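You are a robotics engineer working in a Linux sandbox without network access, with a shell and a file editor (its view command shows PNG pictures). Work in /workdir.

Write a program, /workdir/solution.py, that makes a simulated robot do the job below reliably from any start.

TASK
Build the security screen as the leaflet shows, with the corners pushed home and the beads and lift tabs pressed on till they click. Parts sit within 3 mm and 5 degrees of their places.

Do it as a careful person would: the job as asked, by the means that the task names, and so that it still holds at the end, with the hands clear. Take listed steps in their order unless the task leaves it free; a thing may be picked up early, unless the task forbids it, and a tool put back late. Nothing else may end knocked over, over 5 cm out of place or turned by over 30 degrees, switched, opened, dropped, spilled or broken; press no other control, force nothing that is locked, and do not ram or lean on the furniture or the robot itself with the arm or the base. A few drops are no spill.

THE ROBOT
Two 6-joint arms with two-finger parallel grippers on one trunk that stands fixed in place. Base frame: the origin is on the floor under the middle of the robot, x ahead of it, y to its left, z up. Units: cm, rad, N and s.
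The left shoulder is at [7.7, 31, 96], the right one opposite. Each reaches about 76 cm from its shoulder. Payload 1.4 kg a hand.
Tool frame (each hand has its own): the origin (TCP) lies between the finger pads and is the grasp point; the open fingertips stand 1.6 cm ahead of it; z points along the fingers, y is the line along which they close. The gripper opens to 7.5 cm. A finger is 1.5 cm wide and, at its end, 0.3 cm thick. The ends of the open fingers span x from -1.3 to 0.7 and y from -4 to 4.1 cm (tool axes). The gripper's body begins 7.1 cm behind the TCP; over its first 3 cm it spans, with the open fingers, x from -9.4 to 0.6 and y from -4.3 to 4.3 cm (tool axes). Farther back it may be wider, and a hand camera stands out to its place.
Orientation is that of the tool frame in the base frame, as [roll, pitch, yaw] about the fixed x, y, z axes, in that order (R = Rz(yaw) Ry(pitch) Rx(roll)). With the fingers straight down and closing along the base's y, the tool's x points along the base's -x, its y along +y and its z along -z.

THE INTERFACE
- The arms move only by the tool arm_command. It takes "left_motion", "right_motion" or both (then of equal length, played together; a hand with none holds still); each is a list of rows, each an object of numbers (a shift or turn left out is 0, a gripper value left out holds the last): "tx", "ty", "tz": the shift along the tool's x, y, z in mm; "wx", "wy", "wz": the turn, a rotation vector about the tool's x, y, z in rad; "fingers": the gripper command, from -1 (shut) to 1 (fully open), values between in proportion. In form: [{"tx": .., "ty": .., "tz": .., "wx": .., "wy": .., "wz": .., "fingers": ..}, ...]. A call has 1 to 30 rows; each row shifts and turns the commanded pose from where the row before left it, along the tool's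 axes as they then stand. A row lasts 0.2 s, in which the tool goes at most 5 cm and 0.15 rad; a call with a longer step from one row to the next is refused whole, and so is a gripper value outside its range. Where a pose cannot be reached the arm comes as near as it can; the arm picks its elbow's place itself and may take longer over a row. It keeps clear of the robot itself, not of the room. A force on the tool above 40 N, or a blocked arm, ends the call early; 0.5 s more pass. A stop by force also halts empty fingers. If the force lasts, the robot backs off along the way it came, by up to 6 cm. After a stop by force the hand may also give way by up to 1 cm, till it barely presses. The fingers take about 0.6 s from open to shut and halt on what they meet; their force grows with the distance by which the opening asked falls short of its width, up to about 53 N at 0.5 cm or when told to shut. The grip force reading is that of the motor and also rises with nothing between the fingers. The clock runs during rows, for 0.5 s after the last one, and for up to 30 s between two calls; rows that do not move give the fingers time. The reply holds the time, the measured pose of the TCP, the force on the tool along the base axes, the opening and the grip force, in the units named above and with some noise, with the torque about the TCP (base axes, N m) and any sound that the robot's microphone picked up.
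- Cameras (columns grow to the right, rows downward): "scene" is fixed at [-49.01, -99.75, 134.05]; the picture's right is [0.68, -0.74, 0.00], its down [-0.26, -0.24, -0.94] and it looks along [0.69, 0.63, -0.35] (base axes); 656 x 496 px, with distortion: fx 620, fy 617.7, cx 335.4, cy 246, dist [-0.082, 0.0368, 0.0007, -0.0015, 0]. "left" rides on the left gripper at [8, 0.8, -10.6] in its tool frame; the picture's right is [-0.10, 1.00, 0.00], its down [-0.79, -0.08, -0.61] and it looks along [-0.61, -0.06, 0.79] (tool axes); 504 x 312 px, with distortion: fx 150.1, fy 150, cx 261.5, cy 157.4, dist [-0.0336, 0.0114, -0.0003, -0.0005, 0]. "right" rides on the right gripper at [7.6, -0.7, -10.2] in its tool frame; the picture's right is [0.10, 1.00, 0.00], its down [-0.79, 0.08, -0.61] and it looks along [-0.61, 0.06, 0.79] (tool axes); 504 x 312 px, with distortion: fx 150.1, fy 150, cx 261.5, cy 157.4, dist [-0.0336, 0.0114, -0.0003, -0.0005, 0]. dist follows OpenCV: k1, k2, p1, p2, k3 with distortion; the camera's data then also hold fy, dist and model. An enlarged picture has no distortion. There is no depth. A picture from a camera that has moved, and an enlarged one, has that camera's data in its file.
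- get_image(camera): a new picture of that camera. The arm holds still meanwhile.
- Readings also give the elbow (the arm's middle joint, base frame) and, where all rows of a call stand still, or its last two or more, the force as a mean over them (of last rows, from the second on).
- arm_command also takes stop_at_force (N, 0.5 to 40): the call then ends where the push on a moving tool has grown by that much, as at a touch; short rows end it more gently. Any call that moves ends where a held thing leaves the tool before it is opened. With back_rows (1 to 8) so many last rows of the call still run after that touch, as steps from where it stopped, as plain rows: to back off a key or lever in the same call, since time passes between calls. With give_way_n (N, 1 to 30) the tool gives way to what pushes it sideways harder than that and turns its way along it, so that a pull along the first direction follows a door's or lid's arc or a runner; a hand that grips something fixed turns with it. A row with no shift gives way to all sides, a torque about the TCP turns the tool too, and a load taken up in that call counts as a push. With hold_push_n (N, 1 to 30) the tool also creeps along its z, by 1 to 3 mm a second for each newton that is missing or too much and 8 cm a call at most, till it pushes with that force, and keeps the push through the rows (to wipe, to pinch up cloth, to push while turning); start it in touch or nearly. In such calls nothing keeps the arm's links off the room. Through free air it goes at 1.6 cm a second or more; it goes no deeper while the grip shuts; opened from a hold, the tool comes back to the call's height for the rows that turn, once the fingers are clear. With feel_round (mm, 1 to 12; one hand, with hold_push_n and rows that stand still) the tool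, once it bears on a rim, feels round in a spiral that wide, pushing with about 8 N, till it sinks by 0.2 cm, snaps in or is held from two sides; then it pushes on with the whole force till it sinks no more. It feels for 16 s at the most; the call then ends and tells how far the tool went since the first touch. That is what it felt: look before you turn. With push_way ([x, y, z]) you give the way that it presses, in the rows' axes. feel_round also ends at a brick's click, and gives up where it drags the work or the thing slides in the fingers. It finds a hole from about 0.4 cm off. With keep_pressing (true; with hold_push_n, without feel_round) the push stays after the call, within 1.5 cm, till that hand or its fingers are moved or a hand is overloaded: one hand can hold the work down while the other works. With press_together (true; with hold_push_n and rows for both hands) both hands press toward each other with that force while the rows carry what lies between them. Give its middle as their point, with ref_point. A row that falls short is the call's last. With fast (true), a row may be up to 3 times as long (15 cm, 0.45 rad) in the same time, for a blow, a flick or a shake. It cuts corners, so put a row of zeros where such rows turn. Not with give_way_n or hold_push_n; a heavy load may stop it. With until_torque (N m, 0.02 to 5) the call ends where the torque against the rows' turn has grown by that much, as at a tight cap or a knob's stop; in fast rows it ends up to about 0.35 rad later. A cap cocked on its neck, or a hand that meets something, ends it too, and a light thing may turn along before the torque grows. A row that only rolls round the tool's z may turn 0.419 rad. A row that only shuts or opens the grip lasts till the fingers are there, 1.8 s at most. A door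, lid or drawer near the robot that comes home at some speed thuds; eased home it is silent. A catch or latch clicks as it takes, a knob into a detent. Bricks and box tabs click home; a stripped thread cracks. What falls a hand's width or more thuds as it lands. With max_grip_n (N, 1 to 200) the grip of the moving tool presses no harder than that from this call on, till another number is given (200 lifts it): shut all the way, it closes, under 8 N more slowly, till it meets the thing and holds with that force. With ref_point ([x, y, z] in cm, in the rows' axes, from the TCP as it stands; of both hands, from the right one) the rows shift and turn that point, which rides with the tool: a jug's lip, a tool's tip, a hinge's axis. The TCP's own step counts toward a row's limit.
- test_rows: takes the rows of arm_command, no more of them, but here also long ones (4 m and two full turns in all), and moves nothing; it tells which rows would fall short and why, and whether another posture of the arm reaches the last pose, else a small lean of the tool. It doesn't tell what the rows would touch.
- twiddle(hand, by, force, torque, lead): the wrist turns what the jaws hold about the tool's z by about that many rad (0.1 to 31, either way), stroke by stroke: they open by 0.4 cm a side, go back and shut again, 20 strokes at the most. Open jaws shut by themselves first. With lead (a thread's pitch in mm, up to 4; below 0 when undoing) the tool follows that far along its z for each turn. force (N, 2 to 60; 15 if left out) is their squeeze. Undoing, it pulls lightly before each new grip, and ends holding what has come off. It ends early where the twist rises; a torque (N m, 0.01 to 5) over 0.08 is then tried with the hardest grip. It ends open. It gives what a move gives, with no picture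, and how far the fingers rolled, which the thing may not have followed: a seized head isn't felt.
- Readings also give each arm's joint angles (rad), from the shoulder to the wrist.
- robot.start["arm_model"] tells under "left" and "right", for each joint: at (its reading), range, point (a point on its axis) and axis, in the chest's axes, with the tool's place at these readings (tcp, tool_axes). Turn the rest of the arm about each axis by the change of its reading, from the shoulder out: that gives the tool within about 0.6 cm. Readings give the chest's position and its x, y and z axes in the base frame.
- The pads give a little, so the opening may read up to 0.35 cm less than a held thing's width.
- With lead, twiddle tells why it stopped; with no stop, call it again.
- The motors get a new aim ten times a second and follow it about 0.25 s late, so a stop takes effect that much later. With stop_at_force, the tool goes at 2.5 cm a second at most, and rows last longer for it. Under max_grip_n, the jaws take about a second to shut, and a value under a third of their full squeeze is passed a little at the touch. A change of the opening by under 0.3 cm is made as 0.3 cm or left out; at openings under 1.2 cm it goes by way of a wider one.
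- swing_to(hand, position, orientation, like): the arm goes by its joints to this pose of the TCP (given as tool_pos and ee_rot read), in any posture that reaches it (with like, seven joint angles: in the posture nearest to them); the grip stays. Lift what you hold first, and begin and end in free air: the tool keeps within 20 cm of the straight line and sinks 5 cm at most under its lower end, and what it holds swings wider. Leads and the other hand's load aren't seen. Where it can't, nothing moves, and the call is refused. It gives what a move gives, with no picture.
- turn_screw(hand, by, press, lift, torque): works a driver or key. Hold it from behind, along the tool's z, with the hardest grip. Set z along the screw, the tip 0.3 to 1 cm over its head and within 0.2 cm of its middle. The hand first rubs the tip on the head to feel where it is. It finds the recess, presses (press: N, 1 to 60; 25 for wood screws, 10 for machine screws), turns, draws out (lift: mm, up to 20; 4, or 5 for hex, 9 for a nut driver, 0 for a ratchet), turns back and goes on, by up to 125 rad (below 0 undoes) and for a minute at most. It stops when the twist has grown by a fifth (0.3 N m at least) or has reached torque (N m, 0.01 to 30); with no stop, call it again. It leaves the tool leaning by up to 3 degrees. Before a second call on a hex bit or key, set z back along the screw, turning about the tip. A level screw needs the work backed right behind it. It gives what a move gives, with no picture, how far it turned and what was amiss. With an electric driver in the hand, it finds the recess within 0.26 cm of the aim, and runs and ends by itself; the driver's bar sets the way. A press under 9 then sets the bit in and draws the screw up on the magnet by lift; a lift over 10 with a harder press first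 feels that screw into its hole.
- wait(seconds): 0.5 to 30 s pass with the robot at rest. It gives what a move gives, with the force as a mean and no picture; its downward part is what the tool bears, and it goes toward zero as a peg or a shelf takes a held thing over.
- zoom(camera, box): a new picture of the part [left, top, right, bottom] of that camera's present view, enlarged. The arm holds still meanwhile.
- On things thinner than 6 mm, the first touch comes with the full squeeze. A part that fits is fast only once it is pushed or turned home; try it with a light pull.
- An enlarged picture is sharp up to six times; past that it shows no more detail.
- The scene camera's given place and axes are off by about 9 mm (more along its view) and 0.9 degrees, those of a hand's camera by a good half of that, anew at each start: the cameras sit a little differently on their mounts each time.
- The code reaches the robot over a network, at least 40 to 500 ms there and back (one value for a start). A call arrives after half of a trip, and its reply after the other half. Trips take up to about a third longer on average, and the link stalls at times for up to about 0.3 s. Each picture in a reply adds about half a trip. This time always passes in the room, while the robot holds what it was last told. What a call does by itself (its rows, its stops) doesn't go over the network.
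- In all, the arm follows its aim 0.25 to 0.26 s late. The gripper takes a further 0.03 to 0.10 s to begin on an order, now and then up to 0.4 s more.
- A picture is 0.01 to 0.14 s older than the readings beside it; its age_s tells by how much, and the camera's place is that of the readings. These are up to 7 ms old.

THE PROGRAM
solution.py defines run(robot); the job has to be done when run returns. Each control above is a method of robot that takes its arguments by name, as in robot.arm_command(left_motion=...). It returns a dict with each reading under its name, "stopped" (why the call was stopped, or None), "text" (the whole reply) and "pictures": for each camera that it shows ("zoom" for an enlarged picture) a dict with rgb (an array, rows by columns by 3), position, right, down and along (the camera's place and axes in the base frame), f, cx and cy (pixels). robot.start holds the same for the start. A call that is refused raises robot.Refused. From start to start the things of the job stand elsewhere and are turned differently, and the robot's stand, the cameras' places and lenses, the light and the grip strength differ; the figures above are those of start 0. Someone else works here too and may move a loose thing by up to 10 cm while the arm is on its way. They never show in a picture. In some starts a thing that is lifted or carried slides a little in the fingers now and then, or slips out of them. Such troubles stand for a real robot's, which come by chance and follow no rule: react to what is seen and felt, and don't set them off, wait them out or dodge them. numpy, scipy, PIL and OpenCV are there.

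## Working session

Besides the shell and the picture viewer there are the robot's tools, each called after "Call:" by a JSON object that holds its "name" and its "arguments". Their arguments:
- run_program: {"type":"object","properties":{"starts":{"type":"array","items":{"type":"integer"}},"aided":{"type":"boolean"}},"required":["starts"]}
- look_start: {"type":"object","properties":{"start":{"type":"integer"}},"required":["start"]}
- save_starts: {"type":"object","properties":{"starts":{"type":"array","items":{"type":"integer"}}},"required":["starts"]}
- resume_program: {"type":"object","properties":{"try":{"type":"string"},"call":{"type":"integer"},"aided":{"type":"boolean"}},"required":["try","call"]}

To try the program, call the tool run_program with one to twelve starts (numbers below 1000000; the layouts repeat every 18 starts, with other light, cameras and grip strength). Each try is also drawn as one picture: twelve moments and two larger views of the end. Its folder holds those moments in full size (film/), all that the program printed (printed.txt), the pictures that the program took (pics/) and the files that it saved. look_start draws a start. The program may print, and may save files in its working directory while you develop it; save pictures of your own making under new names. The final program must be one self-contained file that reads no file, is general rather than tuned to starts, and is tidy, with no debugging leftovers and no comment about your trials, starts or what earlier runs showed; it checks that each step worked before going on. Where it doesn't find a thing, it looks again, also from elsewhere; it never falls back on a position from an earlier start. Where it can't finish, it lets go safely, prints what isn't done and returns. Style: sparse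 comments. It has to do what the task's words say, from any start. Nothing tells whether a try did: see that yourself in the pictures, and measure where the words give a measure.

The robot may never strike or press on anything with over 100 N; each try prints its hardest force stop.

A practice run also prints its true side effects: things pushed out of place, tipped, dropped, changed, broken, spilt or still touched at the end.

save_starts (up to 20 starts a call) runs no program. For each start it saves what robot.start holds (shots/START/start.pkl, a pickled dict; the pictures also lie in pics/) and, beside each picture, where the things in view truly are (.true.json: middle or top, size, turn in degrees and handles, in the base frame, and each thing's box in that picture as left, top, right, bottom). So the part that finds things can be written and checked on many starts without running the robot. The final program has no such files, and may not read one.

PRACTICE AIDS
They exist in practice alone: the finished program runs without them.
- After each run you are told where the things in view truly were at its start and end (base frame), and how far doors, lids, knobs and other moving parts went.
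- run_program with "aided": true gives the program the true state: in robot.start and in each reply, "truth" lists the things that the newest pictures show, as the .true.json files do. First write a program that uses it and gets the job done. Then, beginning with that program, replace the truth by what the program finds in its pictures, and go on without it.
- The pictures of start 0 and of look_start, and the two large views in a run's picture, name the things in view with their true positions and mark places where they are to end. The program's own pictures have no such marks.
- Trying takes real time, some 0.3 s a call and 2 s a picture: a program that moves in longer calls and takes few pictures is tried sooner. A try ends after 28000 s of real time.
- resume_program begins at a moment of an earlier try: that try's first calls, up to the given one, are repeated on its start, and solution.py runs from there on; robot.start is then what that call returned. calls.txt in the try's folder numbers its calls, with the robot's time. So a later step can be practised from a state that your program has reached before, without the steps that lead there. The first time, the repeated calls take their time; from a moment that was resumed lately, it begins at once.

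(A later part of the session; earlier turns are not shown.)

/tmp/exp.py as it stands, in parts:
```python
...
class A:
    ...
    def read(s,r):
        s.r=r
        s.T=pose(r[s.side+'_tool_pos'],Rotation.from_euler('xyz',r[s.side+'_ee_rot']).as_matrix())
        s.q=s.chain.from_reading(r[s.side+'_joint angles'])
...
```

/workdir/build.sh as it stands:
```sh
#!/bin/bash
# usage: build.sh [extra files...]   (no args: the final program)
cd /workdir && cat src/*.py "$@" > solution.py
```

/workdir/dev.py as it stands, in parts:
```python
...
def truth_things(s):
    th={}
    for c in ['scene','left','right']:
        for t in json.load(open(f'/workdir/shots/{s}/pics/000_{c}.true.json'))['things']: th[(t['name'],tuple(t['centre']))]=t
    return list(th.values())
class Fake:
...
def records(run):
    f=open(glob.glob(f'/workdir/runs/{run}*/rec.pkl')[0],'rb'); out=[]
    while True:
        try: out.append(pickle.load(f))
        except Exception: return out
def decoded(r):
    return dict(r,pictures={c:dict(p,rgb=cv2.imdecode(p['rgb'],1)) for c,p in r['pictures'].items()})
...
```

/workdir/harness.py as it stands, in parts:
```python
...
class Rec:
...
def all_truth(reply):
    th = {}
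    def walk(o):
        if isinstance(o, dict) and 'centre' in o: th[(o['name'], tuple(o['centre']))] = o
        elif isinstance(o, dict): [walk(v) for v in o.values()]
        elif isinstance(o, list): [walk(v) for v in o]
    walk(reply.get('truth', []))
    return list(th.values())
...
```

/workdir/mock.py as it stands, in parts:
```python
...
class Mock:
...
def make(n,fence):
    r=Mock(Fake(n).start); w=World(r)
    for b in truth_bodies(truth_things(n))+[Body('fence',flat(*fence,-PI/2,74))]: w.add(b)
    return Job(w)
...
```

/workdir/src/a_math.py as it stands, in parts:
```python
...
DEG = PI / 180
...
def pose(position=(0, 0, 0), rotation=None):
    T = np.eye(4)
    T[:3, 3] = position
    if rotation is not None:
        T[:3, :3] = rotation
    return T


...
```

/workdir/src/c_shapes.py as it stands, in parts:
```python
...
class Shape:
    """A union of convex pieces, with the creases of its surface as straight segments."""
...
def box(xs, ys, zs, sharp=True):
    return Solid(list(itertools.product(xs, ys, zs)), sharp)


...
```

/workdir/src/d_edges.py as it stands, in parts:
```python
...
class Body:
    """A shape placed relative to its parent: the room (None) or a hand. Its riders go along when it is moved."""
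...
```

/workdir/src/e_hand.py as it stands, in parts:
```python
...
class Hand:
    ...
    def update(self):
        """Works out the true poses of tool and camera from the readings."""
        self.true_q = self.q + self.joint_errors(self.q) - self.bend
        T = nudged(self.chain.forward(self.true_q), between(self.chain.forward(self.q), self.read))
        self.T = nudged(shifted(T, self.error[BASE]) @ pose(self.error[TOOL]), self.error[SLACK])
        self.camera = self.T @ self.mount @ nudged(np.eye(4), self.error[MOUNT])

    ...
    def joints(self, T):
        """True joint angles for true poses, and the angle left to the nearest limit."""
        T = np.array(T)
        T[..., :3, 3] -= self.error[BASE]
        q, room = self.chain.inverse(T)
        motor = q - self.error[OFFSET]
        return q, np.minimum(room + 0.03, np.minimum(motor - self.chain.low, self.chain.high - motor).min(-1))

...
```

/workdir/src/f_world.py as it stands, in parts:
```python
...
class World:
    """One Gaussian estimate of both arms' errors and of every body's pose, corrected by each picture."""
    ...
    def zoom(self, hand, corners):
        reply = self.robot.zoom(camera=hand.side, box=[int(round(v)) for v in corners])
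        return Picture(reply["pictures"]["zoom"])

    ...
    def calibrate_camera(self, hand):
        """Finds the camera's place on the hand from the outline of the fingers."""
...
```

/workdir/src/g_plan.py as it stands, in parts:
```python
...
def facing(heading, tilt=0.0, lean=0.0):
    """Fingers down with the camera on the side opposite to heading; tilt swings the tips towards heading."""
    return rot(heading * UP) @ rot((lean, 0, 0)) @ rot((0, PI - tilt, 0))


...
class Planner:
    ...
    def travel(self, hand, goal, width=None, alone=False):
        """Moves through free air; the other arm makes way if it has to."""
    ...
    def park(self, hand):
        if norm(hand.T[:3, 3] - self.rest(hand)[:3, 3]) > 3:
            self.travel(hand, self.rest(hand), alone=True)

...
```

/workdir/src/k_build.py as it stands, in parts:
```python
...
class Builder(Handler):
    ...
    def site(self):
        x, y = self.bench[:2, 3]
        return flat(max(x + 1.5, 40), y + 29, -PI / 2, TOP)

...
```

Call:
{"name": "resume_program", "arguments": {"try": "runs/021_start4", "call": 807, "aided": true}}

```text
start 4: the program ran to its end; ended at 789 s after 67 calls; force stops 0; side effects: ss side0 is still touched; picture: runs/023_start4/film.png
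truly, at the start (base frame, cm): studded bottom rail middle [57.4, 5.3, 74.9], turned -80.0 degrees; plain top rail middle [42.3, 12.0, 74.7], turned 95.0 degrees; security mesh panel middle [45.6, -35.8, 82.9], turned -9.0 degrees; short screen rail middle [32.7, 13.4, 74.7], turned -120.0 degrees; short screen rail middle [65.2, 26.5, 74.7], turned -15.0 degrees; screen corner stake middle [28.3, 29.3, 74.7], turned -77.0 degrees; screen corner stake middle [63.7, 38.2, 74.7], turned -67.0 degrees; screen corner stake middle [40.3, 40.8, 74.7], turned -11.0 degrees; screen corner stake middle [48.5, 53.7, 74.7], turned 74.0 degrees; short clamping bead middle [57.0, -17.7, 74.6], turned -4.0 degrees; short clamping bead middle [33.7, -13.2, 74.6], turned 27.0 degrees; long clamping bead middle [42.9, -27.2, 74.6], turned -5.0 degrees; long clamping bead middle [26.6, -36.9, 74.6], turned 89.0 degrees; lift tab middle [30.5, -35.6, 74.8], turned 92.0 degrees; lift tab middle [45.1, -5.9, 74.8], turned -119.0 degrees; slotted mesh stand middle [45.6, -36.0, 75.6], turned -99.0 degrees
truly, at the end (base frame, cm): studded bottom rail middle [26.6, 43.2, 74.9], turned -87.0 degrees; plain top rail middle [48.5, 31.9, 74.7], turned 93.0 degrees; security mesh panel middle [45.6, -35.8, 82.9], turned -9.0 degrees; short screen rail middle [36.2, 31.5, 74.7], turned 4.0 degrees; short screen rail middle [34.8, 56.2, 74.7], turned -176.0 degrees; screen corner stake middle [48.0, 20.5, 74.7], turned 94.0 degrees; screen corner stake middle [46.9, 43.2, 74.7], turned -179.0 degrees; screen corner stake middle [27.1, 54.6, 74.7], turned -87.0 degrees; screen corner stake middle [28.2, 32.0, 74.7], turned 4.0 degrees; short clamping bead middle [57.0, -17.7, 74.6], turned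 -4.0 degrees; short clamping bead middle [33.7, -13.2, 74.6], turned 27.0 degrees; long clamping bead middle [42.9, -27.2, 74.6], turned -5.0 degrees; long clamping bead middle [26.6, -36.9, 74.6], turned 89.0 degrees; lift tab middle [30.5, -35.6, 74.8], turned 92.0 degrees; lift tab middle [45.1, -5.9, 74.8], turned -119.0 degrees; slotted mesh stand middle [45.6, -36.0, 75.6], turned -99.0 degrees
FAILED 9 the corner is not where it was
FAILED 1 the corner is not where it was
FAILED 0 the corner is not where it was
FAILED 0 the corner is not where it was
FAILED 0 the fingers met something at the corner
FAILED 0 the fingers met something at the corner
FAILED 0 the fingers met something at the corner
```

```bash
cd /workdir; grep -vE "agree|fit " runs/023*/log.txt | cut -c1-220 | head -40; ls runs/023*/film; for r in runs/005*; do stat -c '%y %n' $r/data.pkl; stat -c '%w' $r; done
```

```text
[807 0] resume left [ 0.01 -0.01 -0.07  0.01 -0.17  0.11]
[807 0] resume right [ 0.2   0.31  0.11  0.58 -0.74  0.02]
[807 0] === STEP 9 square_up [] cpu 1
[807 0] vantage left ..
[813 709] FAILED the corner is not where it was
[813 709] recover
[814 709]   reply: None ['taken']
[814 709] REFOUND <corner [30.1 19.3]>
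[814 709] REFOUND <corner [29.2 42. ]>
[814 709] vantage left ..
[816 718]    view gaps []  []
[816 718] seats ['bottom rail']
[816 718] === STEP 0 lay_rail ['bottom rail'] cpu 7
[816 718]    truth studded bottom rail [28.6, 30.5, 74.9] -88.0 0 | mine [31.1  29.86 74.95] -87.7 0.0
[816 718] === STEP 1 fit_corner ['bottom left corner'] cpu 7
[816 718] relay <short rail [38.9 43.4]> [[left,[..280]]] ..
[816 718] pick left <short rail [38.9 43.4]> grip(w2.0 c0.0 at [0.1 0.  2.1] tilt 7)
[820 723]    settle [-0.01 -0.09  0.02  0.14  0.41 -0.02] push [ 0.57  0.03 -0.13]
[823 726]    settle [ 0.06  0.01  0.01 -0.29  0.01  0.05] push [ 0.3  -0.22 -1.13]
[827 730] put left T([35.  56.8 74. ] yaw -177)
[836 738]    settle [-0.06 -0.08  0.11 -0.01  0.19 -0.1 ] push [ 1.44  0.49 -3.7 ]
[840 741] pick left <corner [29.3 41.7]> grip(w5.4 c-1.0 at [0.  1.7 1.8] tilt 0)
[843 745] FAILED the corner is not where it was
[843 745] recover
[844 745]   reply: None ['taken']
[844 745] REFOUND <corner [27.1 54.6]>
[844 745] vantage left ..
[846 751] RECOVER FAILED the studded rail is not where it was
[846 751] recover
[847 751]   reply: None ['taken']
[847 751] REFOUND <studded rail [26.6 43.2]>
[847 751] seats []
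[847 751] === STEP 0 lay_rail ['bottom rail'] cpu 10
[847 751] relay <corner [30.2 19.2]> [[left,[..66]]] ..
[847 751] pick left <corner [30.2 19.2]> grip(w5.4 c0.0 at [0.1 1.7 1.9] tilt -7)
[851 759] FAILED the corner is not where it was
[851 759] recover
[852 759]   reply: None ['taken']
[852 759] REFOUND <corner [28.2 32. ]>
[852 759] seats []
00_707s.png
01_716s.png
02_716s.png
03_746s.png
04_746s.png
05_752s.png
06_752s.png
07_760s.png
08_760s.png
09_766s.png
10_766s.png
11_789s.png
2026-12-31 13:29:42.825097488 +0000 runs/005_start0/data.pkl
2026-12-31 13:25:35.057087037 +0000
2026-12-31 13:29:58.293098140 +0000 runs/005_start1/data.pkl
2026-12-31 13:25:35.165087042 +0000
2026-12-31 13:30:00.373098228 +0000 runs/005_start4/data.pkl
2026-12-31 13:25:34.813087027 +0000
```

View /workdir/runs/023_start4/film.png

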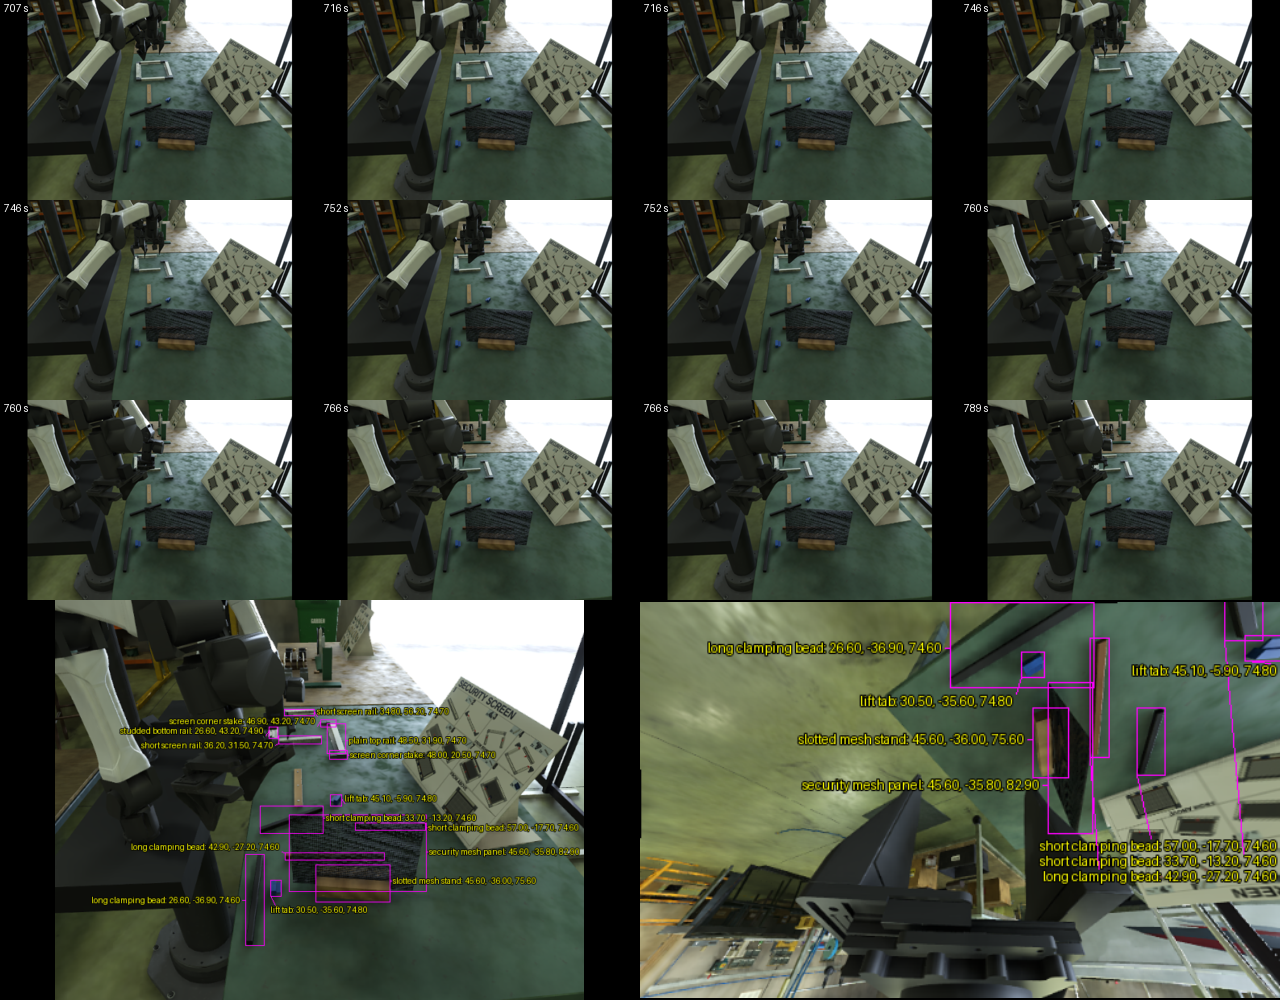

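```bash
cd /workdir
python3 - <<'E'
exec(open('/workdir/mock.py').read())
b=make(4,(35,2))
P=[(30,30,96,0,0),(47,30,96.5,0,0.25),(38,8,96,-0.9,0.1),(38,45,96,0.9,0.1),(50,12,99,-0.2,0.5),(45,32,96,-1.5,0.1),(30,15,96,-0.3,-0.05),(52,40,99,0.5,0.55)]
for x,y,z,hd,t in P:
    for h in b.world.hands:
        T=pose((x,y*h.out,z),facing(hd*h.out,t)); q,room=h.joints(T); print((x,y,z,hd,t),(q/DEG).round(),round(room/DEG),(T@h.mount)[:3,3])
for n in range(18):
    s=Fake(n).start; print(n,s['left_tool_pos'],s['right_tool_pos'],[ (t['centre'],t['yaw'],t.get('size'),t.get('tilt')) for t in truth_things(n) if 'leaf' in t['name'] or 'instr' in t['name']])
r=records('022'); p=[x for x in r if x[0]=='zoom'][:3]
for x in p: z=decoded(x[2])['pictures']['zoom']; print(x[1],z['rgb'].shape,z['f'],z['cx'],z['cy'],z['along'])
E
```

```text
(30, 30, 96, 0, 0) [ -0.   3. 106.  71.  -0.  -0.] 17 [ 22.14  30.73 106.57]
(30, 30, 96, 0, 0) [  0.   3. 106.  71.   0.   0.] 17 [ 22.16 -30.83 106.62]
(47, 30, 96.5, 0, 0.25) [-0. 27. 73. 65. -0. -0.] 23 [ 36.77  30.73 104.8 ]
(47, 30, 96.5, 0, 0.25) [ 0. 27. 73. 65.  0.  0.] 23 [ 36.78 -30.83 104.85]
(38, 8, 96, -0.9, 0.1) [-36.  31.  69.  75.   2.  16.] 13 [ 33.05  15.41 105.73]
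(38, 8, 96, -0.9, 0.1) [ 36.  31.  69.  75.  -2. -16.] 13 [ 33.15 -15.46 105.78]
(38, 45, 96, 0.9, 0.1) [ 27.  22.  82.  71.  -2. -25.] 17 [ 31.91  38.5  105.73]
(38, 45, 96, 0.9, 0.1) [-27.  22.  82.  71.   2.  25.] 17 [ 31.84 -38.58 105.78]
(50, 12, 99, -0.2, 0.5) [-23.  30.  67.  55.  -6. -10.] 33 [ 38.42  15.09 104.51]
(50, 12, 99, -0.2, 0.5) [23. 30. 67. 56.  6. 10.] 32 [ 38.44 -15.2  104.56]
(45, 32, 96, -1.5, 0.1) [-1. 27. 75. 78.  6. 85.] 10 [ 45.1   40.91 105.73]
(45, 32, 96, -1.5, 0.1) [  1.  27.  75.  78.  -6. -85.] 10 [ 45.21 -40.89 105.78]
(30, 15, 96, -0.3, -0.05) [-30.  14.  93.  75.   1. -13.] 13 [ 23.22  17.86 106.95]
(30, 15, 96, -0.3, -0.05) [30. 14. 93. 75. -1. 13.] 13 [ 23.28 -17.95 107.  ]
(52, 40, 99, 0.5, 0.55) [ 10.  26.  73.  51.  -9. -16.] 37 [ 40.92  34.78 103.9 ]
(52, 40, 99, 0.5, 0.55) [-10.  26.  73.  51.   9.  16.] 37 [ 40.87 -34.87 103.96]
0 [27.05, 45.0, 95.46] [31.33, -53.99, 95.64] []
1 [34.34, 19.31, 95.58] [27.12, -45.42, 95.46] []
2 [34.63, 24.95, 100.1] [28.75, -42.73, 98.49] []
3 [31.95, 23.32, 98.07] [27.18, -3.92, 95.75] []
4 [35.62, 16.99, 95.68] [31.26, -11.7, 98.05] []
5 [33.1, 32.97, 95.62] [27.37, 2.09, 95.33] []
6 [29.19, 41.97, 99.35] [34.41, -26.89, 95.69] []
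7 [30.86, 24.71, 95.66] [28.79, -42.65, 95.55] []
8 [32.41, 7.64, 95.76] [30.16, -25.56, 102.49] []
9 [29.94, 25.75, 98.75] [30.57, -37.87, 95.32] []
10 [26.62, 45.53, 101.38] [31.63, -11.04, 95.69] []
11 [37.35, 24.44, 95.66] [27.75, -44.44, 101.69] []
12 [33.98, 20.27, 95.65] [27.93, -43.16, 95.45] []
13 [32.09, 53.32, 95.66] [30.84, -12.63, 95.72] []
14 [35.2, 17.96, 95.57] [25.53, -9.52, 100.92] []
15 [34.44, 19.59, 95.67] [31.55, -11.32, 95.67] []
16 [29.51, 15.89, 101.93] [26.56, -46.09, 95.64] []
17 [26.14, 46.39, 95.53] [35.03, -18.3, 95.67] []
{'camera': 'left', 'box': [0, 0, 504, 312]} (313, 504, 3) 146.8 254.1 157.5 [ 0.74 -0.02 -0.68]
{'camera': 'left', 'box': [252, 0, 392, 87]} (313, 504, 3) 519.4 36.8 557.9 [ 0.74 -0.02 -0.68]
{'camera': 'left', 'box': [133, 0, 273, 87]} (313, 504, 3) 519.9 458.9 558.1 [ 0.74 -0.02 -0.68]
```

```bash
cd /workdir && cat > exp/e9.py <<'E'

def run(robot):
    raw = robot; robot = Rec(robot)
    w = World(robot); p = Planner(w)
    things = {t['name'] + str(t['centre']): t for t in all_truth(robot.start)}
    for h in w.hands: w.calibrate_camera(h)
    w.bodies.append(Body('unseen', np.eye(4), Shape(box((20, 99), (-80, 80), (70, 91.5), False))))
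    data = dict(start=robot.start, error=[h.error for h in w.hands], cov=w.cov, views=[])
    for h in w.hands: p.park(h)
    for h in w.hands:
        for x, y, z, head, tilt in [(30,30,96,0,0),(38,45,96,0.9,0.1),(52,40,99,0.5,0.55),(47,30,96.5,0,0.25),(45,32,96,-1.5,0.1),(48,12,99,-0.2,0.5),(38,8,96,-0.9,0.1),(30,15,96,-0.3,-0.05)]:
            try: p.travel(h, pose((x, y * h.out, z), facing(head * h.out, tilt)))
            except Failed as e: print(e); continue
            wide = raw.zoom(camera=h.side, box=[0, 0, 504, 312])
            things.update({t['name'] + str(t['centre']): t for t in all_truth(wide)})
            tiles = [raw.zoom(camera=h.side, box=[126 * i, 78 * j, 126 * i + 126, 78 * j + 78])['pictures']['zoom'] for j in range(3) for i in range(4)]
            enc = lambda q: dict(q, rgb=cv2.imencode('.png', q['rgb'], [cv2.IMWRITE_PNG_COMPRESSION, 1])[1])
            data['views'].append(dict(side=h.side, reading={k: v for k, v in robot.last.items() if k != 'pictures'}, wide=enc(wide['pictures']['zoom']), tiles=[enc(t) for t in tiles], truth=all_truth(wide)))
        p.park(h)
    things.update({t['name'] + str(t['centre']): t for t in all_truth(raw.get_image(camera='scene'))})
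    data['things'] = list(things.values())
    pickle.dump(data, open('survey.pkl', 'wb'))
E
./build.sh harness.py exp/e9.py; python3 - <<'E'
exec(open('/workdir/mock.py').read())
for n in range(18):
    r=Mock(Fake(n).start); w=World(r); p=Planner(w)
    w.bodies.append(Body('unseen', np.eye(4), Shape(box((20, 99), (-80, 80), (70, 91.5), False))))
    for h in w.hands: p.park(h)
    for h in w.hands:
        for x, y, z, head, tilt in [(30,30,96,0,0),(38,45,96,0.9,0.1),(52,40,99,0.5,0.55),(47,30,96.5,0,0.25),(45,32,96,-1.5,0.1),(48,12,99,-0.2,0.5),(38,8,96,-0.9,0.1),(30,15,96,-0.3,-0.05)]:
            p.travel(h, pose((x, y * h.out, z), facing(head * h.out, tilt)))
        p.park(h)
print('ok')
E
```

```text
ok
```

Call:
{"name": "run_program", "arguments": {"starts": [18,19,20,21,22,23,24,25,26,27,28,29], "aided": true}}

```text
start 18: the program ran to its end; ended at 80 s after 243 calls; force stops 0; side effects: none; picture: runs/024_start18/film.png
truly, at the start (base frame, cm): studded bottom rail middle [43.1, -3.0, 74.9], turned -90.0 degrees; plain top rail middle [53.7, 8.9, 74.7], turned 91.0 degrees; security mesh panel middle [59.6, -38.8, 82.9], turned -17.0 degrees; short screen rail middle [69.7, 14.1, 74.7], turned -81.0 degrees; short screen rail middle [55.4, 44.1, 74.7], turned -68.0 degrees; screen corner stake middle [44.3, 14.5, 74.7], turned 142.0 degrees; screen corner stake middle [31.9, 27.1, 74.7], turned 50.0 degrees; screen corner stake middle [43.5, 41.0, 74.7], turned 157.0 degrees; screen corner stake middle [42.1, 24.3, 74.7], turned -104.0 degrees; short clamping bead middle [62.4, -2.4, 74.6], turned 60.0 degrees; short clamping bead middle [46.5, -20.5, 74.6], turned -13.0 degrees; long clamping bead middle [38.7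, -36.0, 74.6], turned -86.0 degrees; long clamping bead middle [56.6, -50.5, 74.6], turned 21.0 degrees; lift tab middle [50.0, -14.1, 74.8], turned 25.0 degrees; lift tab middle [56.1, -29.1, 74.8], turned 51.0 degrees; slotted mesh stand middle [59.6, -39.0, 75.6], turned -107.0 degrees
truly, at the end (base frame, cm): studded bottom rail middle [43.1, -3.0, 74.9], turned -90.0 degrees; plain top rail middle [53.7, 8.9, 74.7], turned 91.0 degrees; security mesh panel middle [59.6, -38.8, 82.9], turned -17.0 degrees; short screen rail middle [69.7, 14.1, 74.7], turned -81.0 degrees; short screen rail middle [55.4, 44.1, 74.7], turned -68.0 degrees; screen corner stake middle [44.3, 14.5, 74.7], turned 142.0 degrees; screen corner stake middle [31.9, 27.1, 74.7], turned 50.0 degrees; screen corner stake middle [43.5, 41.0, 74.7], turned 157.0 degrees; screen corner stake middle [42.1, 24.3, 74.7], turned -104.0 degrees; short clamping bead middle [62.4, -2.4, 74.6], turned 60.0 degrees; short clamping bead middle [46.5, -20.5, 74.6], turned -13.0 degrees; long clamping bead middle [38.7, -36.0, 74.6], turned -86.0 degrees; long clamping bead middle [56.6, -50.5, 74.6], turned 21.0 degrees; lift tab middle [50.0, -14.1, 74.8], turned 25.0 degrees; lift tab middle [56.1, -29.1, 74.8], turned 51.0 degrees; slotted mesh stand middle [59.6, -39.0, 75.6], turned -107.0 degrees

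start 19: the program ran to its end; ended at 80 s after 243 calls; force stops 0; side effects: none; picture: runs/024_start19/film.png
truly, at the start (base frame, cm): studded bottom rail middle [46.0, 5.9, 74.9], turned -83.0 degrees; plain top rail middle [62.2, 21.9, 74.7], turned 55.0 degrees; security mesh panel middle [49.6, -32.4, 82.9], turned 1.0 degrees; short screen rail middle [61.1, 37.7, 74.7], turned 12.0 degrees; short screen rail middle [52.9, 49.5, 74.7], turned 33.0 degrees; screen corner stake middle [46.8, 28.0, 74.7], turned -35.0 degrees; screen corner stake middle [33.0, 23.2, 74.7], turned 20.0 degrees; screen corner stake middle [46.0, 37.5, 74.7], turned -87.0 degrees; screen corner stake middle [37.8, 40.1, 74.7], turned -89.0 degrees; short clamping bead middle [52.9, -9.7, 74.6], turned 85.0 degrees; short clamping bead middle [66.5, -8.1, 74.6], turned 116.0 degrees; long clamping bead middle [63.9, -22.9, 74.6], turned -177.0 degrees; long clamping bead middle [44.7, -46.8, 74.6], turned 11.0 degrees; lift tab middle [33.7, 2.1, 74.8], turned -152.0 degrees; lift tab middle [43.2, -21.2, 74.8], turned -179.0 degrees; slotted mesh stand middle [49.6, -32.7, 75.6], turned -89.0 degrees
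truly, at the end (base frame, cm): studded bottom rail middle [46.0, 5.9, 74.9], turned -83.0 degrees; plain top rail middle [62.2, 21.9, 74.7], turned 55.0 degrees; security mesh panel middle [49.6, -32.4, 82.9], turned 1.0 degrees; short screen rail middle [61.1, 37.7, 74.7], turned 12.0 degrees; short screen rail middle [52.9, 49.5, 74.7], turned 33.0 degrees; screen corner stake middle [46.8, 28.0, 74.7], turned -35.0 degrees; screen corner stake middle [33.0, 23.2, 74.7], turned 20.0 degrees; screen corner stake middle [46.0, 37.5, 74.7], turned -87.0 degrees; screen corner stake middle [37.8, 40.1, 74.7], turned -89.0 degrees; short clamping bead middle [52.9, -9.7, 74.6], turned 85.0 degrees; short clamping bead middle [66.5, -8.1, 74.6], turned 116.0 degrees; long clamping bead middle [63.9, -22.9, 74.6], turned -177.0 degrees; long clamping bead middle [44.7, -46.8, 74.6], turned 11.0 degrees; lift tab middle [33.7, 2.1, 74.8], turned -152.0 degrees; lift tab middle [43.2, -21.2, 74.8], turned -179.0 degrees; slotted mesh stand middle [49.6, -32.7, 75.6], turned -89.0 degrees

start 20: the program ran to its end; ended at 218 s after 243 calls; force stops 0; side effects: none; picture: runs/024_start20/film.png
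truly, at the start (base frame, cm): studded bottom rail middle [40.6, 3.9, 74.9], turned -93.0 degrees; plain top rail middle [46.5, 14.6, 74.7], turned -87.0 degrees; security mesh panel middle [42.9, -38.7, 82.9], turned -1.0 degrees; short screen rail middle [63.3, 25.3, 74.7], turned 153.0 degrees; short screen rail middle [56.8, 8.2, 74.7], turned -75.0 degrees; screen corner stake middle [27.6, 2.0, 74.7], turned 25.0 degrees; screen corner stake middle [38.2, 28.9, 74.7], turned -174.0 degrees; screen corner stake middle [67.8, 35.7, 74.7], turned 166.0 degrees; screen corner stake middle [53.7, 44.3, 74.7], turned -127.0 degrees; short clamping bead middle [54.8, -2.6, 74.6], turned 176.0 degrees; short clamping bead middle [51.4, -21.0, 74.6], turned 9.0 degrees; long clamping bead middle [56.9, -32.4, 74.6], turned -2.0 degrees; long clamping bead middle [39.1, -12.2, 74.6], turned 170.0 degrees; lift tab middle [30.1, -18.6, 74.8], turned 44.0 degrees; lift tab middle [53.0, -13.5, 74.8], turned -47.0 degrees; slotted mesh stand middle [42.9, -39.0, 75.6], turned -91.0 degrees
truly, at the end (base frame, cm): studded bottom rail middle [40.6, 3.9, 74.9], turned -93.0 degrees; plain top rail middle [46.5, 14.6, 74.7], turned -87.0 degrees; security mesh panel middle [42.9, -38.7, 82.9], turned -1.0 degrees; short screen rail middle [63.3, 25.3, 74.7], turned 153.0 degrees; short screen rail middle [56.8, 8.2, 74.7], turned -75.0 degrees; screen corner stake middle [27.6, 2.0, 74.7], turned 25.0 degrees; screen corner stake middle [38.2, 28.9, 74.7], turned -174.0 degrees; screen corner stake middle [67.8, 35.7, 74.7], turned 166.0 degrees; screen corner stake middle [53.7, 44.3, 74.7], turned -127.0 degrees; short clamping bead middle [54.8, -2.6, 74.6], turned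 176.0 degrees; short clamping bead middle [51.4, -21.0, 74.6], turned 9.0 degrees; long clamping bead middle [56.9, -32.4, 74.6], turned -2.0 degrees; long clamping bead middle [39.1, -12.2, 74.6], turned 170.0 degrees; lift tab middle [30.1, -18.6, 74.8], turned 44.0 degrees; lift tab middle [53.0, -13.5, 74.8], turned -47.0 degrees; slotted mesh stand middle [42.9, -39.0, 75.6], turned -91.0 degrees

start 21: the program ran to its end; ended at 117 s after 243 calls; force stops 0; side effects: none; picture: runs/024_start21/film.png
truly, at the start (base frame, cm): studded bottom rail middle [52.6, 13.8, 74.9], turned -152.0 degrees; plain top rail middle [28.6, 5.3, 74.7], turned -81.0 degrees; security mesh panel middle [52.2, -36.4, 82.9], turned 3.0 degrees; short screen rail middle [39.2, 32.3, 74.7], turned -129.0 degrees; short screen rail middle [44.2, 57.1, 74.7], turned -3.0 degrees; screen corner stake middle [44.7, 45.6, 74.7], turned -115.0 degrees; screen corner stake middle [59.3, 25.8, 74.7], turned -123.0 degrees; screen corner stake middle [35.8, 48.7, 74.7], turned -28.0 degrees; screen corner stake middle [68.8, 32.0, 74.7], turned 56.0 degrees; short clamping bead middle [57.0, -1.7, 74.6], turned 143.0 degrees; short clamping bead middle [54.8, -15.9, 74.6], turned -177.0 degrees; long clamping bead middle [47.5, -12.0, 74.6], turned 176.0 degrees; long clamping bead middle [42.3, -23.9, 74.6], turned 17.0 degrees; lift tab middle [24.9, -16.3, 74.8], turned -128.0 degrees; lift tab middle [40.7, -5.1, 74.8], turned -14.0 degrees; slotted mesh stand middle [52.3, -36.6, 75.6], turned -87.0 degrees
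truly, at the end (base frame, cm): studded bottom rail middle [52.6, 13.8, 74.9], turned -152.0 degrees; plain top rail middle [28.6, 5.3, 74.7], turned -81.0 degrees; security mesh panel middle [52.2, -36.4, 82.9], turned 3.0 degrees; short screen rail middle [39.2, 32.3, 74.7], turned -129.0 degrees; short screen rail middle [44.2, 57.1, 74.7], turned -3.0 degrees; screen corner stake middle [44.7, 45.6, 74.7], turned -115.0 degrees; screen corner stake middle [59.3, 25.8, 74.7], turned -123.0 degrees; screen corner stake middle [35.8, 48.7, 74.7], turned -28.0 degrees; screen corner stake middle [68.8, 32.0, 74.7], turned 56.0 degrees; short clamping bead middle [57.0, -1.7, 74.6], turned 143.0 degrees; short clamping bead middle [54.8, -15.9, 74.6], turned -177.0 degrees; long clamping bead middle [47.5, -12.0, 74.6], turned 176.0 degrees; long clamping bead middle [42.3, -23.9, 74.6], turned 17.0 degrees; lift tab middle [24.9, -16.3, 74.8], turned -128.0 degrees; lift tab middle [40.7, -5.1, 74.8], turned -14.0 degrees; slotted mesh stand middle [52.3, -36.6, 75.6], turned -87.0 degrees

start 22: the program ran to its end; ended at 87 s after 243 calls; force stops 0; side effects: none; picture: runs/024_start22/film.png
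truly, at the start (base frame, cm): studded bottom rail middle [57.4, 5.3, 74.9], turned -80.0 degrees; plain top rail middle [42.3, 12.0, 74.7], turned 95.0 degrees; security mesh panel middle [45.6, -35.8, 82.9], turned -9.0 degrees; short screen rail middle [32.7, 13.4, 74.7], turned -120.0 degrees; short screen rail middle [65.2, 26.5, 74.7], turned -15.0 degrees; screen corner stake middle [28.3, 29.3, 74.7], turned -77.0 degrees; screen corner stake middle [63.7, 38.2, 74.7], turned -67.0 degrees; screen corner stake middle [40.3, 40.8, 74.7], turned -11.0 degrees; screen corner stake middle [48.5, 53.7, 74.7], turned 74.0 degrees; short clamping bead middle [57.0, -17.7, 74.6], turned -4.0 degrees; short clamping bead middle [33.7, -13.2, 74.6], turned 27.0 degrees; long clamping bead middle [42.9, -27.2, 74.6], turned -5.0 degrees; long clamping bead middle [26.6, -36.9, 74.6], turned 89.0 degrees; lift tab middle [30.5, -35.6, 74.8], turned 92.0 degrees; lift tab middle [45.1, -5.9, 74.8], turned -119.0 degrees; slotted mesh stand middle [45.6, -36.0, 75.6], turned -99.0 degrees
truly, at the end (base frame, cm): studded bottom rail middle [57.4, 5.3, 74.9], turned -80.0 degrees; plain top rail middle [42.3, 12.0, 74.7], turned 95.0 degrees; security mesh panel middle [45.6, -35.8, 82.9], turned -9.0 degrees; short screen rail middle [32.7, 13.4, 74.7], turned -120.0 degrees; short screen rail middle [65.2, 26.5, 74.7], turned -15.0 degrees; screen corner stake middle [28.3, 29.3, 74.7], turned -77.0 degrees; screen corner stake middle [63.7, 38.2, 74.7], turned -67.0 degrees; screen corner stake middle [40.3, 40.8, 74.7], turned -11.0 degrees; screen corner stake middle [48.5, 53.7, 74.7], turned 74.0 degrees; short clamping bead middle [57.0, -17.7, 74.6],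 turned -4.0 degrees; short clamping bead middle [33.7, -13.2, 74.6], turned 27.0 degrees; long clamping bead middle [42.9, -27.2, 74.6], turned -5.0 degrees; long clamping bead middle [26.6, -36.9, 74.6], turned 89.0 degrees; lift tab middle [30.5, -35.6, 74.8], turned 92.0 degrees; lift tab middle [45.1, -5.9, 74.8], turned -119.0 degrees; slotted mesh stand middle [45.6, -36.0, 75.6], turned -99.0 degrees

start 23: the program ran to its end; ended at 93 s after 243 calls; force stops 0; side effects: none; picture: runs/024_start23/film.png
truly, at the start (base frame, cm): studded bottom rail middle [49.3, 20.8, 74.9], turned -149.0 degrees; plain top rail middle [43.3, 35.1, 74.7], turned 1.0 degrees; security mesh panel middle [39.3, -30.1, 82.9], turned 13.0 degrees; short screen rail middle [55.9, 46.4, 74.7], turned 32.0 degrees; short screen rail middle [29.2, 23.3, 74.7], turned 93.0 degrees; screen corner stake middle [27.0, 42.1, 74.7], turned 157.0 degrees; screen corner stake middle [50.3, 62.3, 74.7], turned -31.0 degrees; screen corner stake middle [32.4, 58.7, 74.7], turned -128.0 degrees; screen corner stake middle [37.6, 46.7, 74.7], turned -137.0 degrees; short clamping bead middle [47.6, 3.3, 74.6], turned 132.0 degrees; short clamping bead middle [26.0, -6.4, 74.6], turned -92.0 degrees; long clamping bead middle [63.3, -15.8, 74.6], turned 3.0 degrees; long clamping bead middle [39.9, -13.0, 74.6], turned 19.0 degrees; lift tab middle [32.8, -4.8, 74.8], turned -115.0 degrees; lift tab middle [28.2, 7.4, 74.8], turned 110.0 degrees; slotted mesh stand middle [39.4, -30.3, 75.6], turned -77.0 degrees
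truly, at the end (base frame, cm): studded bottom rail middle [49.3, 20.8, 74.9], turned -149.0 degrees; plain top rail middle [43.3, 35.1, 74.7], turned 1.0 degrees; security mesh panel middle [39.3, -30.1, 82.9], turned 13.0 degrees; short screen rail middle [55.9, 46.4, 74.7], turned 32.0 degrees; short screen rail middle [29.2, 23.3, 74.7], turned 93.0 degrees; screen corner stake middle [27.0, 42.1, 74.7], turned 157.0 degrees; screen corner stake middle [50.3, 62.3, 74.7], turned -31.0 degrees; screen corner stake middle [32.4, 58.7, 74.7], turned -128.0 degrees; screen corner stake middle [37.6, 46.7, 74.7], turned -137.0 degrees; short clamping bead middle [47.6, 3.3, 74.6], turned 132.0 degrees; short clamping bead middle [26.0, -6.4, 74.6], turned -92.0 degrees; long clamping bead middle [63.3, -15.8, 74.6], turned 3.0 degrees; long clamping bead middle [39.9, -13.0, 74.6], turned 19.0 degrees; lift tab middle [32.8, -4.8, 74.8], turned -115.0 degrees; lift tab middle [28.2, 7.4, 74.8], turned 110.0 degrees; slotted mesh stand middle [39.4, -30.3, 75.6], turned -77.0 degrees

start 24: the program ran to its end; ended at 103 s after 243 calls; force stops 0; side effects: none; picture: runs/024_start24/film.png
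truly, at the start (base frame, cm): studded bottom rail middle [54.5, -22.0, 74.9], turned 178.0 degrees; plain top rail middle [62.2, -7.1, 74.7], turned -77.0 degrees; security mesh panel middle [56.6, -49.3, 82.9], turned 12.0 degrees; short screen rail middle [63.0, 33.1, 74.7], turned -17.0 degrees; short screen rail middle [59.1, 17.5, 74.7], turned -133.0 degrees; screen corner stake middle [48.0, -12.5, 74.7], turned -15.0 degrees; screen corner stake middle [28.3, 15.5, 74.7], turned 116.0 degrees; screen corner stake middle [43.0, -1.9, 74.7], turned -142.0 degrees; screen corner stake middle [40.6, 11.2, 74.7], turned 175.0 degrees; short clamping bead middle [48.1, -28.5, 74.6], turned 4.0 degrees; short clamping bead middle [30.8, -28.2, 74.6], turned -129.0 degrees; long clamping bead middle [53.3, -33.9, 74.6], turned -2.0 degrees; long clamping bead middle [57.4, -41.2, 74.6], turned -9.0 degrees; lift tab middle [34.8, 5.3, 74.8], turned -88.0 degrees; lift tab middle [37.5, -44.5, 74.8], turned 43.0 degrees; slotted mesh stand middle [56.7, -49.5, 75.6], turned -78.0 degrees
truly, at the end (base frame, cm): studded bottom rail middle [54.5, -22.0, 74.9], turned 178.0 degrees; plain top rail middle [62.2, -7.1, 74.7], turned -77.0 degrees; security mesh panel middle [56.6, -49.3, 82.9], turned 12.0 degrees; short screen rail middle [63.0, 33.1, 74.7], turned -17.0 degrees; short screen rail middle [59.1, 17.5, 74.7], turned -133.0 degrees; screen corner stake middle [48.0, -12.5, 74.7], turned -15.0 degrees; screen corner stake middle [28.3, 15.5, 74.7], turned 116.0 degrees; screen corner stake middle [43.0, -1.9, 74.7], turned -142.0 degrees; screen corner stake middle [40.6, 11.2, 74.7], turned 175.0 degrees; short clamping bead middle [48.1, -28.5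, 74.6], turned 4.0 degrees; short clamping bead middle [30.8, -28.2, 74.6], turned -129.0 degrees; long clamping bead middle [53.3, -33.9, 74.6], turned -2.0 degrees; long clamping bead middle [57.4, -41.2, 74.6], turned -9.0 degrees; lift tab middle [34.8, 5.3, 74.8], turned -88.0 degrees; lift tab middle [37.5, -44.5, 74.8], turned 43.0 degrees; slotted mesh stand middle [56.7, -49.5, 75.6], turned -78.0 degrees

start 25: the program ran to its end; ended at 199 s after 243 calls; force stops 0; side effects: none; picture: runs/024_start25/film.png
truly, at the start (base frame, cm): studded bottom rail middle [66.2, 10.6, 74.9], turned 80.0 degrees; plain top rail middle [49.6, 34.8, 74.7], turned -123.0 degrees; security mesh panel middle [53.0, -39.9, 82.9], turned -3.0 degrees; short screen rail middle [34.3, 19.9, 74.7], turned 94.0 degrees; short screen rail middle [67.9, 32.9, 74.7], turned -97.0 degrees; screen corner stake middle [33.8, 3.4, 74.7], turned -115.0 degrees; screen corner stake middle [50.4, 50.7, 74.7], turned 138.0 degrees; screen corner stake middle [52.1, 11.5, 74.7], turned -162.0 degrees; screen corner stake middle [34.5, 38.5, 74.7], turned 132.0 degrees; short clamping bead middle [52.3, 1.2, 74.6], turned -148.0 degrees; short clamping bead middle [33.5, -22.7, 74.6], turned 84.0 degrees; long clamping bead middle [56.1, -10.5, 74.6], turned 160.0 degrees; long clamping bead middle [54.0, -33.1, 74.6], turned 4.0 degrees; lift tab middle [64.2, -27.5, 74.8], turned 137.0 degrees; lift tab middle [52.8, -49.4, 74.8], turned -153.0 degrees; slotted mesh stand middle [53.0, -40.1, 75.6], turned -93.0 degrees
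truly, at the end (base frame, cm): studded bottom rail middle [66.2, 10.6, 74.9], turned 80.0 degrees; plain top rail middle [49.6, 34.8, 74.7], turned -123.0 degrees; security mesh panel middle [53.0, -39.9, 82.9], turned -3.0 degrees; short screen rail middle [34.3, 19.9, 74.7], turned 94.0 degrees; short screen rail middle [67.9, 32.9, 74.7], turned -97.0 degrees; screen corner stake middle [33.8, 3.4, 74.7], turned -115.0 degrees; screen corner stake middle [50.4, 50.7, 74.7], turned 138.0 degrees; screen corner stake middle [52.1, 11.5, 74.7], turned -162.0 degrees; screen corner stake middle [34.5, 38.5, 74.7], turned 132.0 degrees; short clamping bead middle [52.3, 1.2, 74.6], turned -148.0 degrees; short clamping bead middle [33.5, -22.7, 74.6], turned 84.0 degrees; long clamping bead middle [56.1, -10.5, 74.6], turned 160.0 degrees; long clamping bead middle [54.0, -33.1, 74.6], turned 4.0 degrees; lift tab middle [64.2, -27.5, 74.8], turned 137.0 degrees; lift tab middle [52.8, -49.4, 74.8], turned -153.0 degrees; slotted mesh stand middle [53.0, -40.1, 75.6], turned -93.0 degrees

start 26: the program ran to its end; ended at 110 s after 243 calls; force stops 0; side effects: none; picture: runs/024_start26/film.png
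truly, at the start (base frame, cm): studded bottom rail middle [35.8, -1.2, 74.9], turned 93.0 degrees; plain top rail middle [63.0, -13.7, 74.7], turned -71.0 degrees; security mesh panel middle [50.3, -47.8, 82.9], turned -2.0 degrees; short screen rail middle [63.3, 16.2, 74.7], turned 107.0 degrees; short screen rail middle [42.6, 38.9, 74.7], turned 108.0 degrees; screen corner stake middle [45.3, 9.8, 74.7], turned 47.0 degrees; screen corner stake middle [52.4, -8.8, 74.7], turned 61.0 degrees; screen corner stake middle [53.6, 38.8, 74.7], turned -96.0 degrees; screen corner stake middle [37.8, 19.8, 74.7], turned 102.0 degrees; short clamping bead middle [38.6, -26.6, 74.6], turned -22.0 degrees; short clamping bead middle [56.7, -33.2, 74.6], turned 13.0 degrees; long clamping bead middle [45.4, -60.9, 74.6], turned -145.0 degrees; long clamping bead middle [58.5, -39.3, 74.6], turned -1.0 degrees; lift tab middle [33.0, -18.0, 74.8], turned 10.0 degrees; lift tab middle [44.3, -34.1, 74.8], turned -56.0 degrees; slotted mesh stand middle [50.2, -48.0, 75.6], turned -92.0 degrees
truly, at the end (base frame, cm): studded bottom rail middle [35.8, -1.2, 74.9], turned 93.0 degrees; plain top rail middle [63.0, -13.7, 74.7], turned -71.0 degrees; security mesh panel middle [50.3, -47.8, 82.9], turned -2.0 degrees; short screen rail middle [63.3, 16.2, 74.7], turned 107.0 degrees; short screen rail middle [42.6, 38.9, 74.7], turned 108.0 degrees; screen corner stake middle [45.3, 9.8, 74.7], turned 47.0 degrees; screen corner stake middle [52.4, -8.8, 74.7], turned 61.0 degrees; screen corner stake middle [53.6, 38.8, 74.7], turned -96.0 degrees; screen corner stake middle [37.8, 19.8, 74.7], turned 102.0 degrees; short clamping bead middle [38.6, -26.6, 74.6],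 turned -22.0 degrees; short clamping bead middle [56.7, -33.2, 74.6], turned 13.0 degrees; long clamping bead middle [45.4, -60.9, 74.6], turned -145.0 degrees; long clamping bead middle [58.5, -39.3, 74.6], turned -1.0 degrees; lift tab middle [33.0, -18.0, 74.8], turned 10.0 degrees; lift tab middle [44.3, -34.1, 74.8], turned -56.0 degrees; slotted mesh stand middle [50.2, -48.0, 75.6], turned -92.0 degrees

start 27: the program ran to its end; ended at 129 s after 243 calls; force stops 0; side effects: none; picture: runs/024_start27/film.png
truly, at the start (base frame, cm): studded bottom rail middle [47.2, 22.9, 74.9], turned 69.0 degrees; plain top rail middle [61.0, 4.7, 74.7], turned -105.0 degrees; security mesh panel middle [51.5, -31.6, 82.9], turned 25.0 degrees; short screen rail middle [37.6, 57.8, 74.7], turned 89.0 degrees; short screen rail middle [48.5, 51.9, 74.7], turned 129.0 degrees; screen corner stake middle [29.3, 56.2, 74.7], turned -41.0 degrees; screen corner stake middle [66.5, 35.3, 74.7], turned -83.0 degrees; screen corner stake middle [52.5, 38.7, 74.7], turned 68.0 degrees; screen corner stake middle [34.7, 35.0, 74.7], turned -25.0 degrees; short clamping bead middle [44.1, 1.2, 74.6], turned 48.0 degrees; short clamping bead middle [54.3, -13.4, 74.6], turned 10.0 degrees; long clamping bead middle [48.0, -17.5, 74.6], turned 0.0 degrees; long clamping bead middle [49.7, -23.8, 74.6], turned 178.0 degrees; lift tab middle [25.7, -4.4, 74.8], turned 136.0 degrees; lift tab middle [28.7, 13.6, 74.8], turned 138.0 degrees; slotted mesh stand middle [51.6, -31.8, 75.6], turned -65.0 degrees
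truly, at the end (base frame, cm): studded bottom rail middle [47.2, 22.9, 74.9], turned 69.0 degrees; plain top rail middle [61.0, 4.7, 74.7], turned -105.0 degrees; security mesh panel middle [51.5, -31.6, 82.9], turned 25.0 degrees; short screen rail middle [37.6, 57.8, 74.7], turned 89.0 degrees; short screen rail middle [48.5, 51.9, 74.7], turned 129.0 degrees; screen corner stake middle [29.3, 56.2, 74.7], turned -41.0 degrees; screen corner stake middle [66.5, 35.3, 74.7], turned -83.0 degrees; screen corner stake middle [52.5, 38.7, 74.7], turned 68.0 degrees; screen corner stake middle [34.7, 35.0, 74.7], turned -25.0 degrees; short clamping bead middle [44.1, 1.2, 74.6], turned 48.0 degrees; short clamping bead middle [54.3, -13.4, 74.6], turned 10.0 degrees; long clamping bead middle [48.0, -17.5, 74.6], turned 0.0 degrees; long clamping bead middle [49.7, -23.8, 74.6], turned 178.0 degrees; lift tab middle [25.7, -4.4, 74.8], turned 136.0 degrees; lift tab middle [28.7, 13.6, 74.8], turned 138.0 degrees; slotted mesh stand middle [51.6, -31.8, 75.6], turned -65.0 degrees

start 28: the program ran to its end; ended at 122 s after 243 calls; force stops 0; side effects: none; picture: runs/024_start28/film.png
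truly, at the start (base frame, cm): studded bottom rail middle [59.7, 2.2, 74.9], turned 176.0 degrees; plain top rail middle [57.3, 18.0, 74.7], turned 31.0 degrees; security mesh panel middle [43.5, -46.8, 82.9], turned 31.0 degrees; short screen rail middle [64.1, 29.2, 74.7], turned -172.0 degrees; short screen rail middle [58.4, 39.6, 74.7], turned -3.0 degrees; screen corner stake middle [32.8, -4.6, 74.7], turned 99.0 degrees; screen corner stake middle [38.3, 19.8, 74.7], turned -105.0 degrees; screen corner stake middle [36.4, 8.8, 74.7], turned 33.0 degrees; screen corner stake middle [36.6, 46.0, 74.7], turned 109.0 degrees; short clamping bead middle [46.5, -27.9, 74.6], turned -180.0 degrees; short clamping bead middle [63.1, -8.9, 74.6], turned -142.0 degrees; long clamping bead middle [69.3, -31.3, 74.6], turned 13.0 degrees; long clamping bead middle [49.3, -37.6, 74.6], turned -4.0 degrees; lift tab middle [32.6, -16.6, 74.8], turned 12.0 degrees; lift tab middle [39.9, -17.3, 74.8], turned -111.0 degrees; slotted mesh stand middle [43.6, -47.0, 75.6], turned -59.0 degrees
truly, at the end (base frame, cm): studded bottom rail middle [59.7, 2.2, 74.9], turned 176.0 degrees; plain top rail middle [57.3, 18.0, 74.7], turned 31.0 degrees; security mesh panel middle [43.5, -46.8, 82.9], turned 31.0 degrees; short screen rail middle [64.1, 29.2, 74.7], turned -172.0 degrees; short screen rail middle [58.4, 39.6, 74.7], turned -3.0 degrees; screen corner stake middle [32.8, -4.6, 74.7], turned 99.0 degrees; screen corner stake middle [38.3, 19.8, 74.7], turned -105.0 degrees; screen corner stake middle [36.4, 8.8, 74.7], turned 33.0 degrees; screen corner stake middle [36.6, 46.0, 74.7], turned 109.0 degrees; short clamping bead middle [46.5, -27.9, 74.6],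 turned -180.0 degrees; short clamping bead middle [63.1, -8.9, 74.6], turned -142.0 degrees; long clamping bead middle [69.3, -31.3, 74.6], turned 13.0 degrees; long clamping bead middle [49.3, -37.6, 74.6], turned -4.0 degrees; lift tab middle [32.6, -16.6, 74.8], turned 12.0 degrees; lift tab middle [39.9, -17.3, 74.8], turned -111.0 degrees; slotted mesh stand middle [43.6, -47.0, 75.6], turned -59.0 degrees

start 29: the program ran to its end; ended at 77 s after 243 calls; force stops 0; side effects: none; picture: runs/024_start29/film.png
truly, at the start (base frame, cm): studded bottom rail middle [44.1, 14.7, 74.9], turned -89.0 degrees; plain top rail middle [57.5, -4.5, 74.7], turned 89.0 degrees; security mesh panel middle [45.3, -37.3, 82.9], turned 2.0 degrees; short screen rail middle [59.8, 33.9, 74.7], turned -14.0 degrees; short screen rail middle [64.2, 47.6, 74.7], turned -40.0 degrees; screen corner stake middle [36.1, 21.8, 74.7], turned 100.0 degrees; screen corner stake middle [33.9, 12.9, 74.7], turned -92.0 degrees; screen corner stake middle [41.8, 35.8, 74.7], turned 137.0 degrees; screen corner stake middle [51.5, 50.3, 74.7], turned 102.0 degrees; short clamping bead middle [44.6, -18.3, 74.6], turned 9.0 degrees; short clamping bead middle [48.9, -48.3, 74.6], turned -177.0 degrees; long clamping bead middle [51.7, -26.3, 74.6], turned 8.0 degrees; long clamping bead middle [47.2, -30.9, 74.6], turned 0.0 degrees; lift tab middle [52.1, 9.7, 74.8], turned 85.0 degrees; lift tab middle [37.5, -12.1, 74.8], turned -126.0 degrees; slotted mesh stand middle [45.3, -37.5, 75.6], turned -88.0 degrees
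truly, at the end (base frame, cm): studded bottom rail middle [44.1, 14.7, 74.9], turned -89.0 degrees; plain top rail middle [57.5, -4.5, 74.7], turned 89.0 degrees; security mesh panel middle [45.3, -37.3, 82.9], turned 2.0 degrees; short screen rail middle [59.8, 33.9, 74.7], turned -14.0 degrees; short screen rail middle [64.2, 47.6, 74.7], turned -40.0 degrees; screen corner stake middle [36.1, 21.8, 74.7], turned 100.0 degrees; screen corner stake middle [33.9, 12.9, 74.7], turned -92.0 degrees; screen corner stake middle [41.8, 35.8, 74.7], turned 137.0 degrees; screen corner stake middle [51.5, 50.3, 74.7], turned 102.0 degrees; short clamping bead middle [44.6, -18.3, 74.6], turned 9.0 degrees; short clamping bead middle [48.9, -48.3, 74.6], turned -177.0 degrees; long clamping bead middle [51.7, -26.3, 74.6], turned 8.0 degrees; long clamping bead middle [47.2, -30.9, 74.6], turned 0.0 degrees; lift tab middle [52.1, 9.7, 74.8], turned 85.0 degrees; lift tab middle [37.5, -12.1, 74.8], turned -126.0 degrees; slotted mesh stand middle [45.3, -37.5, 75.6], turned -88.0 degrees
```

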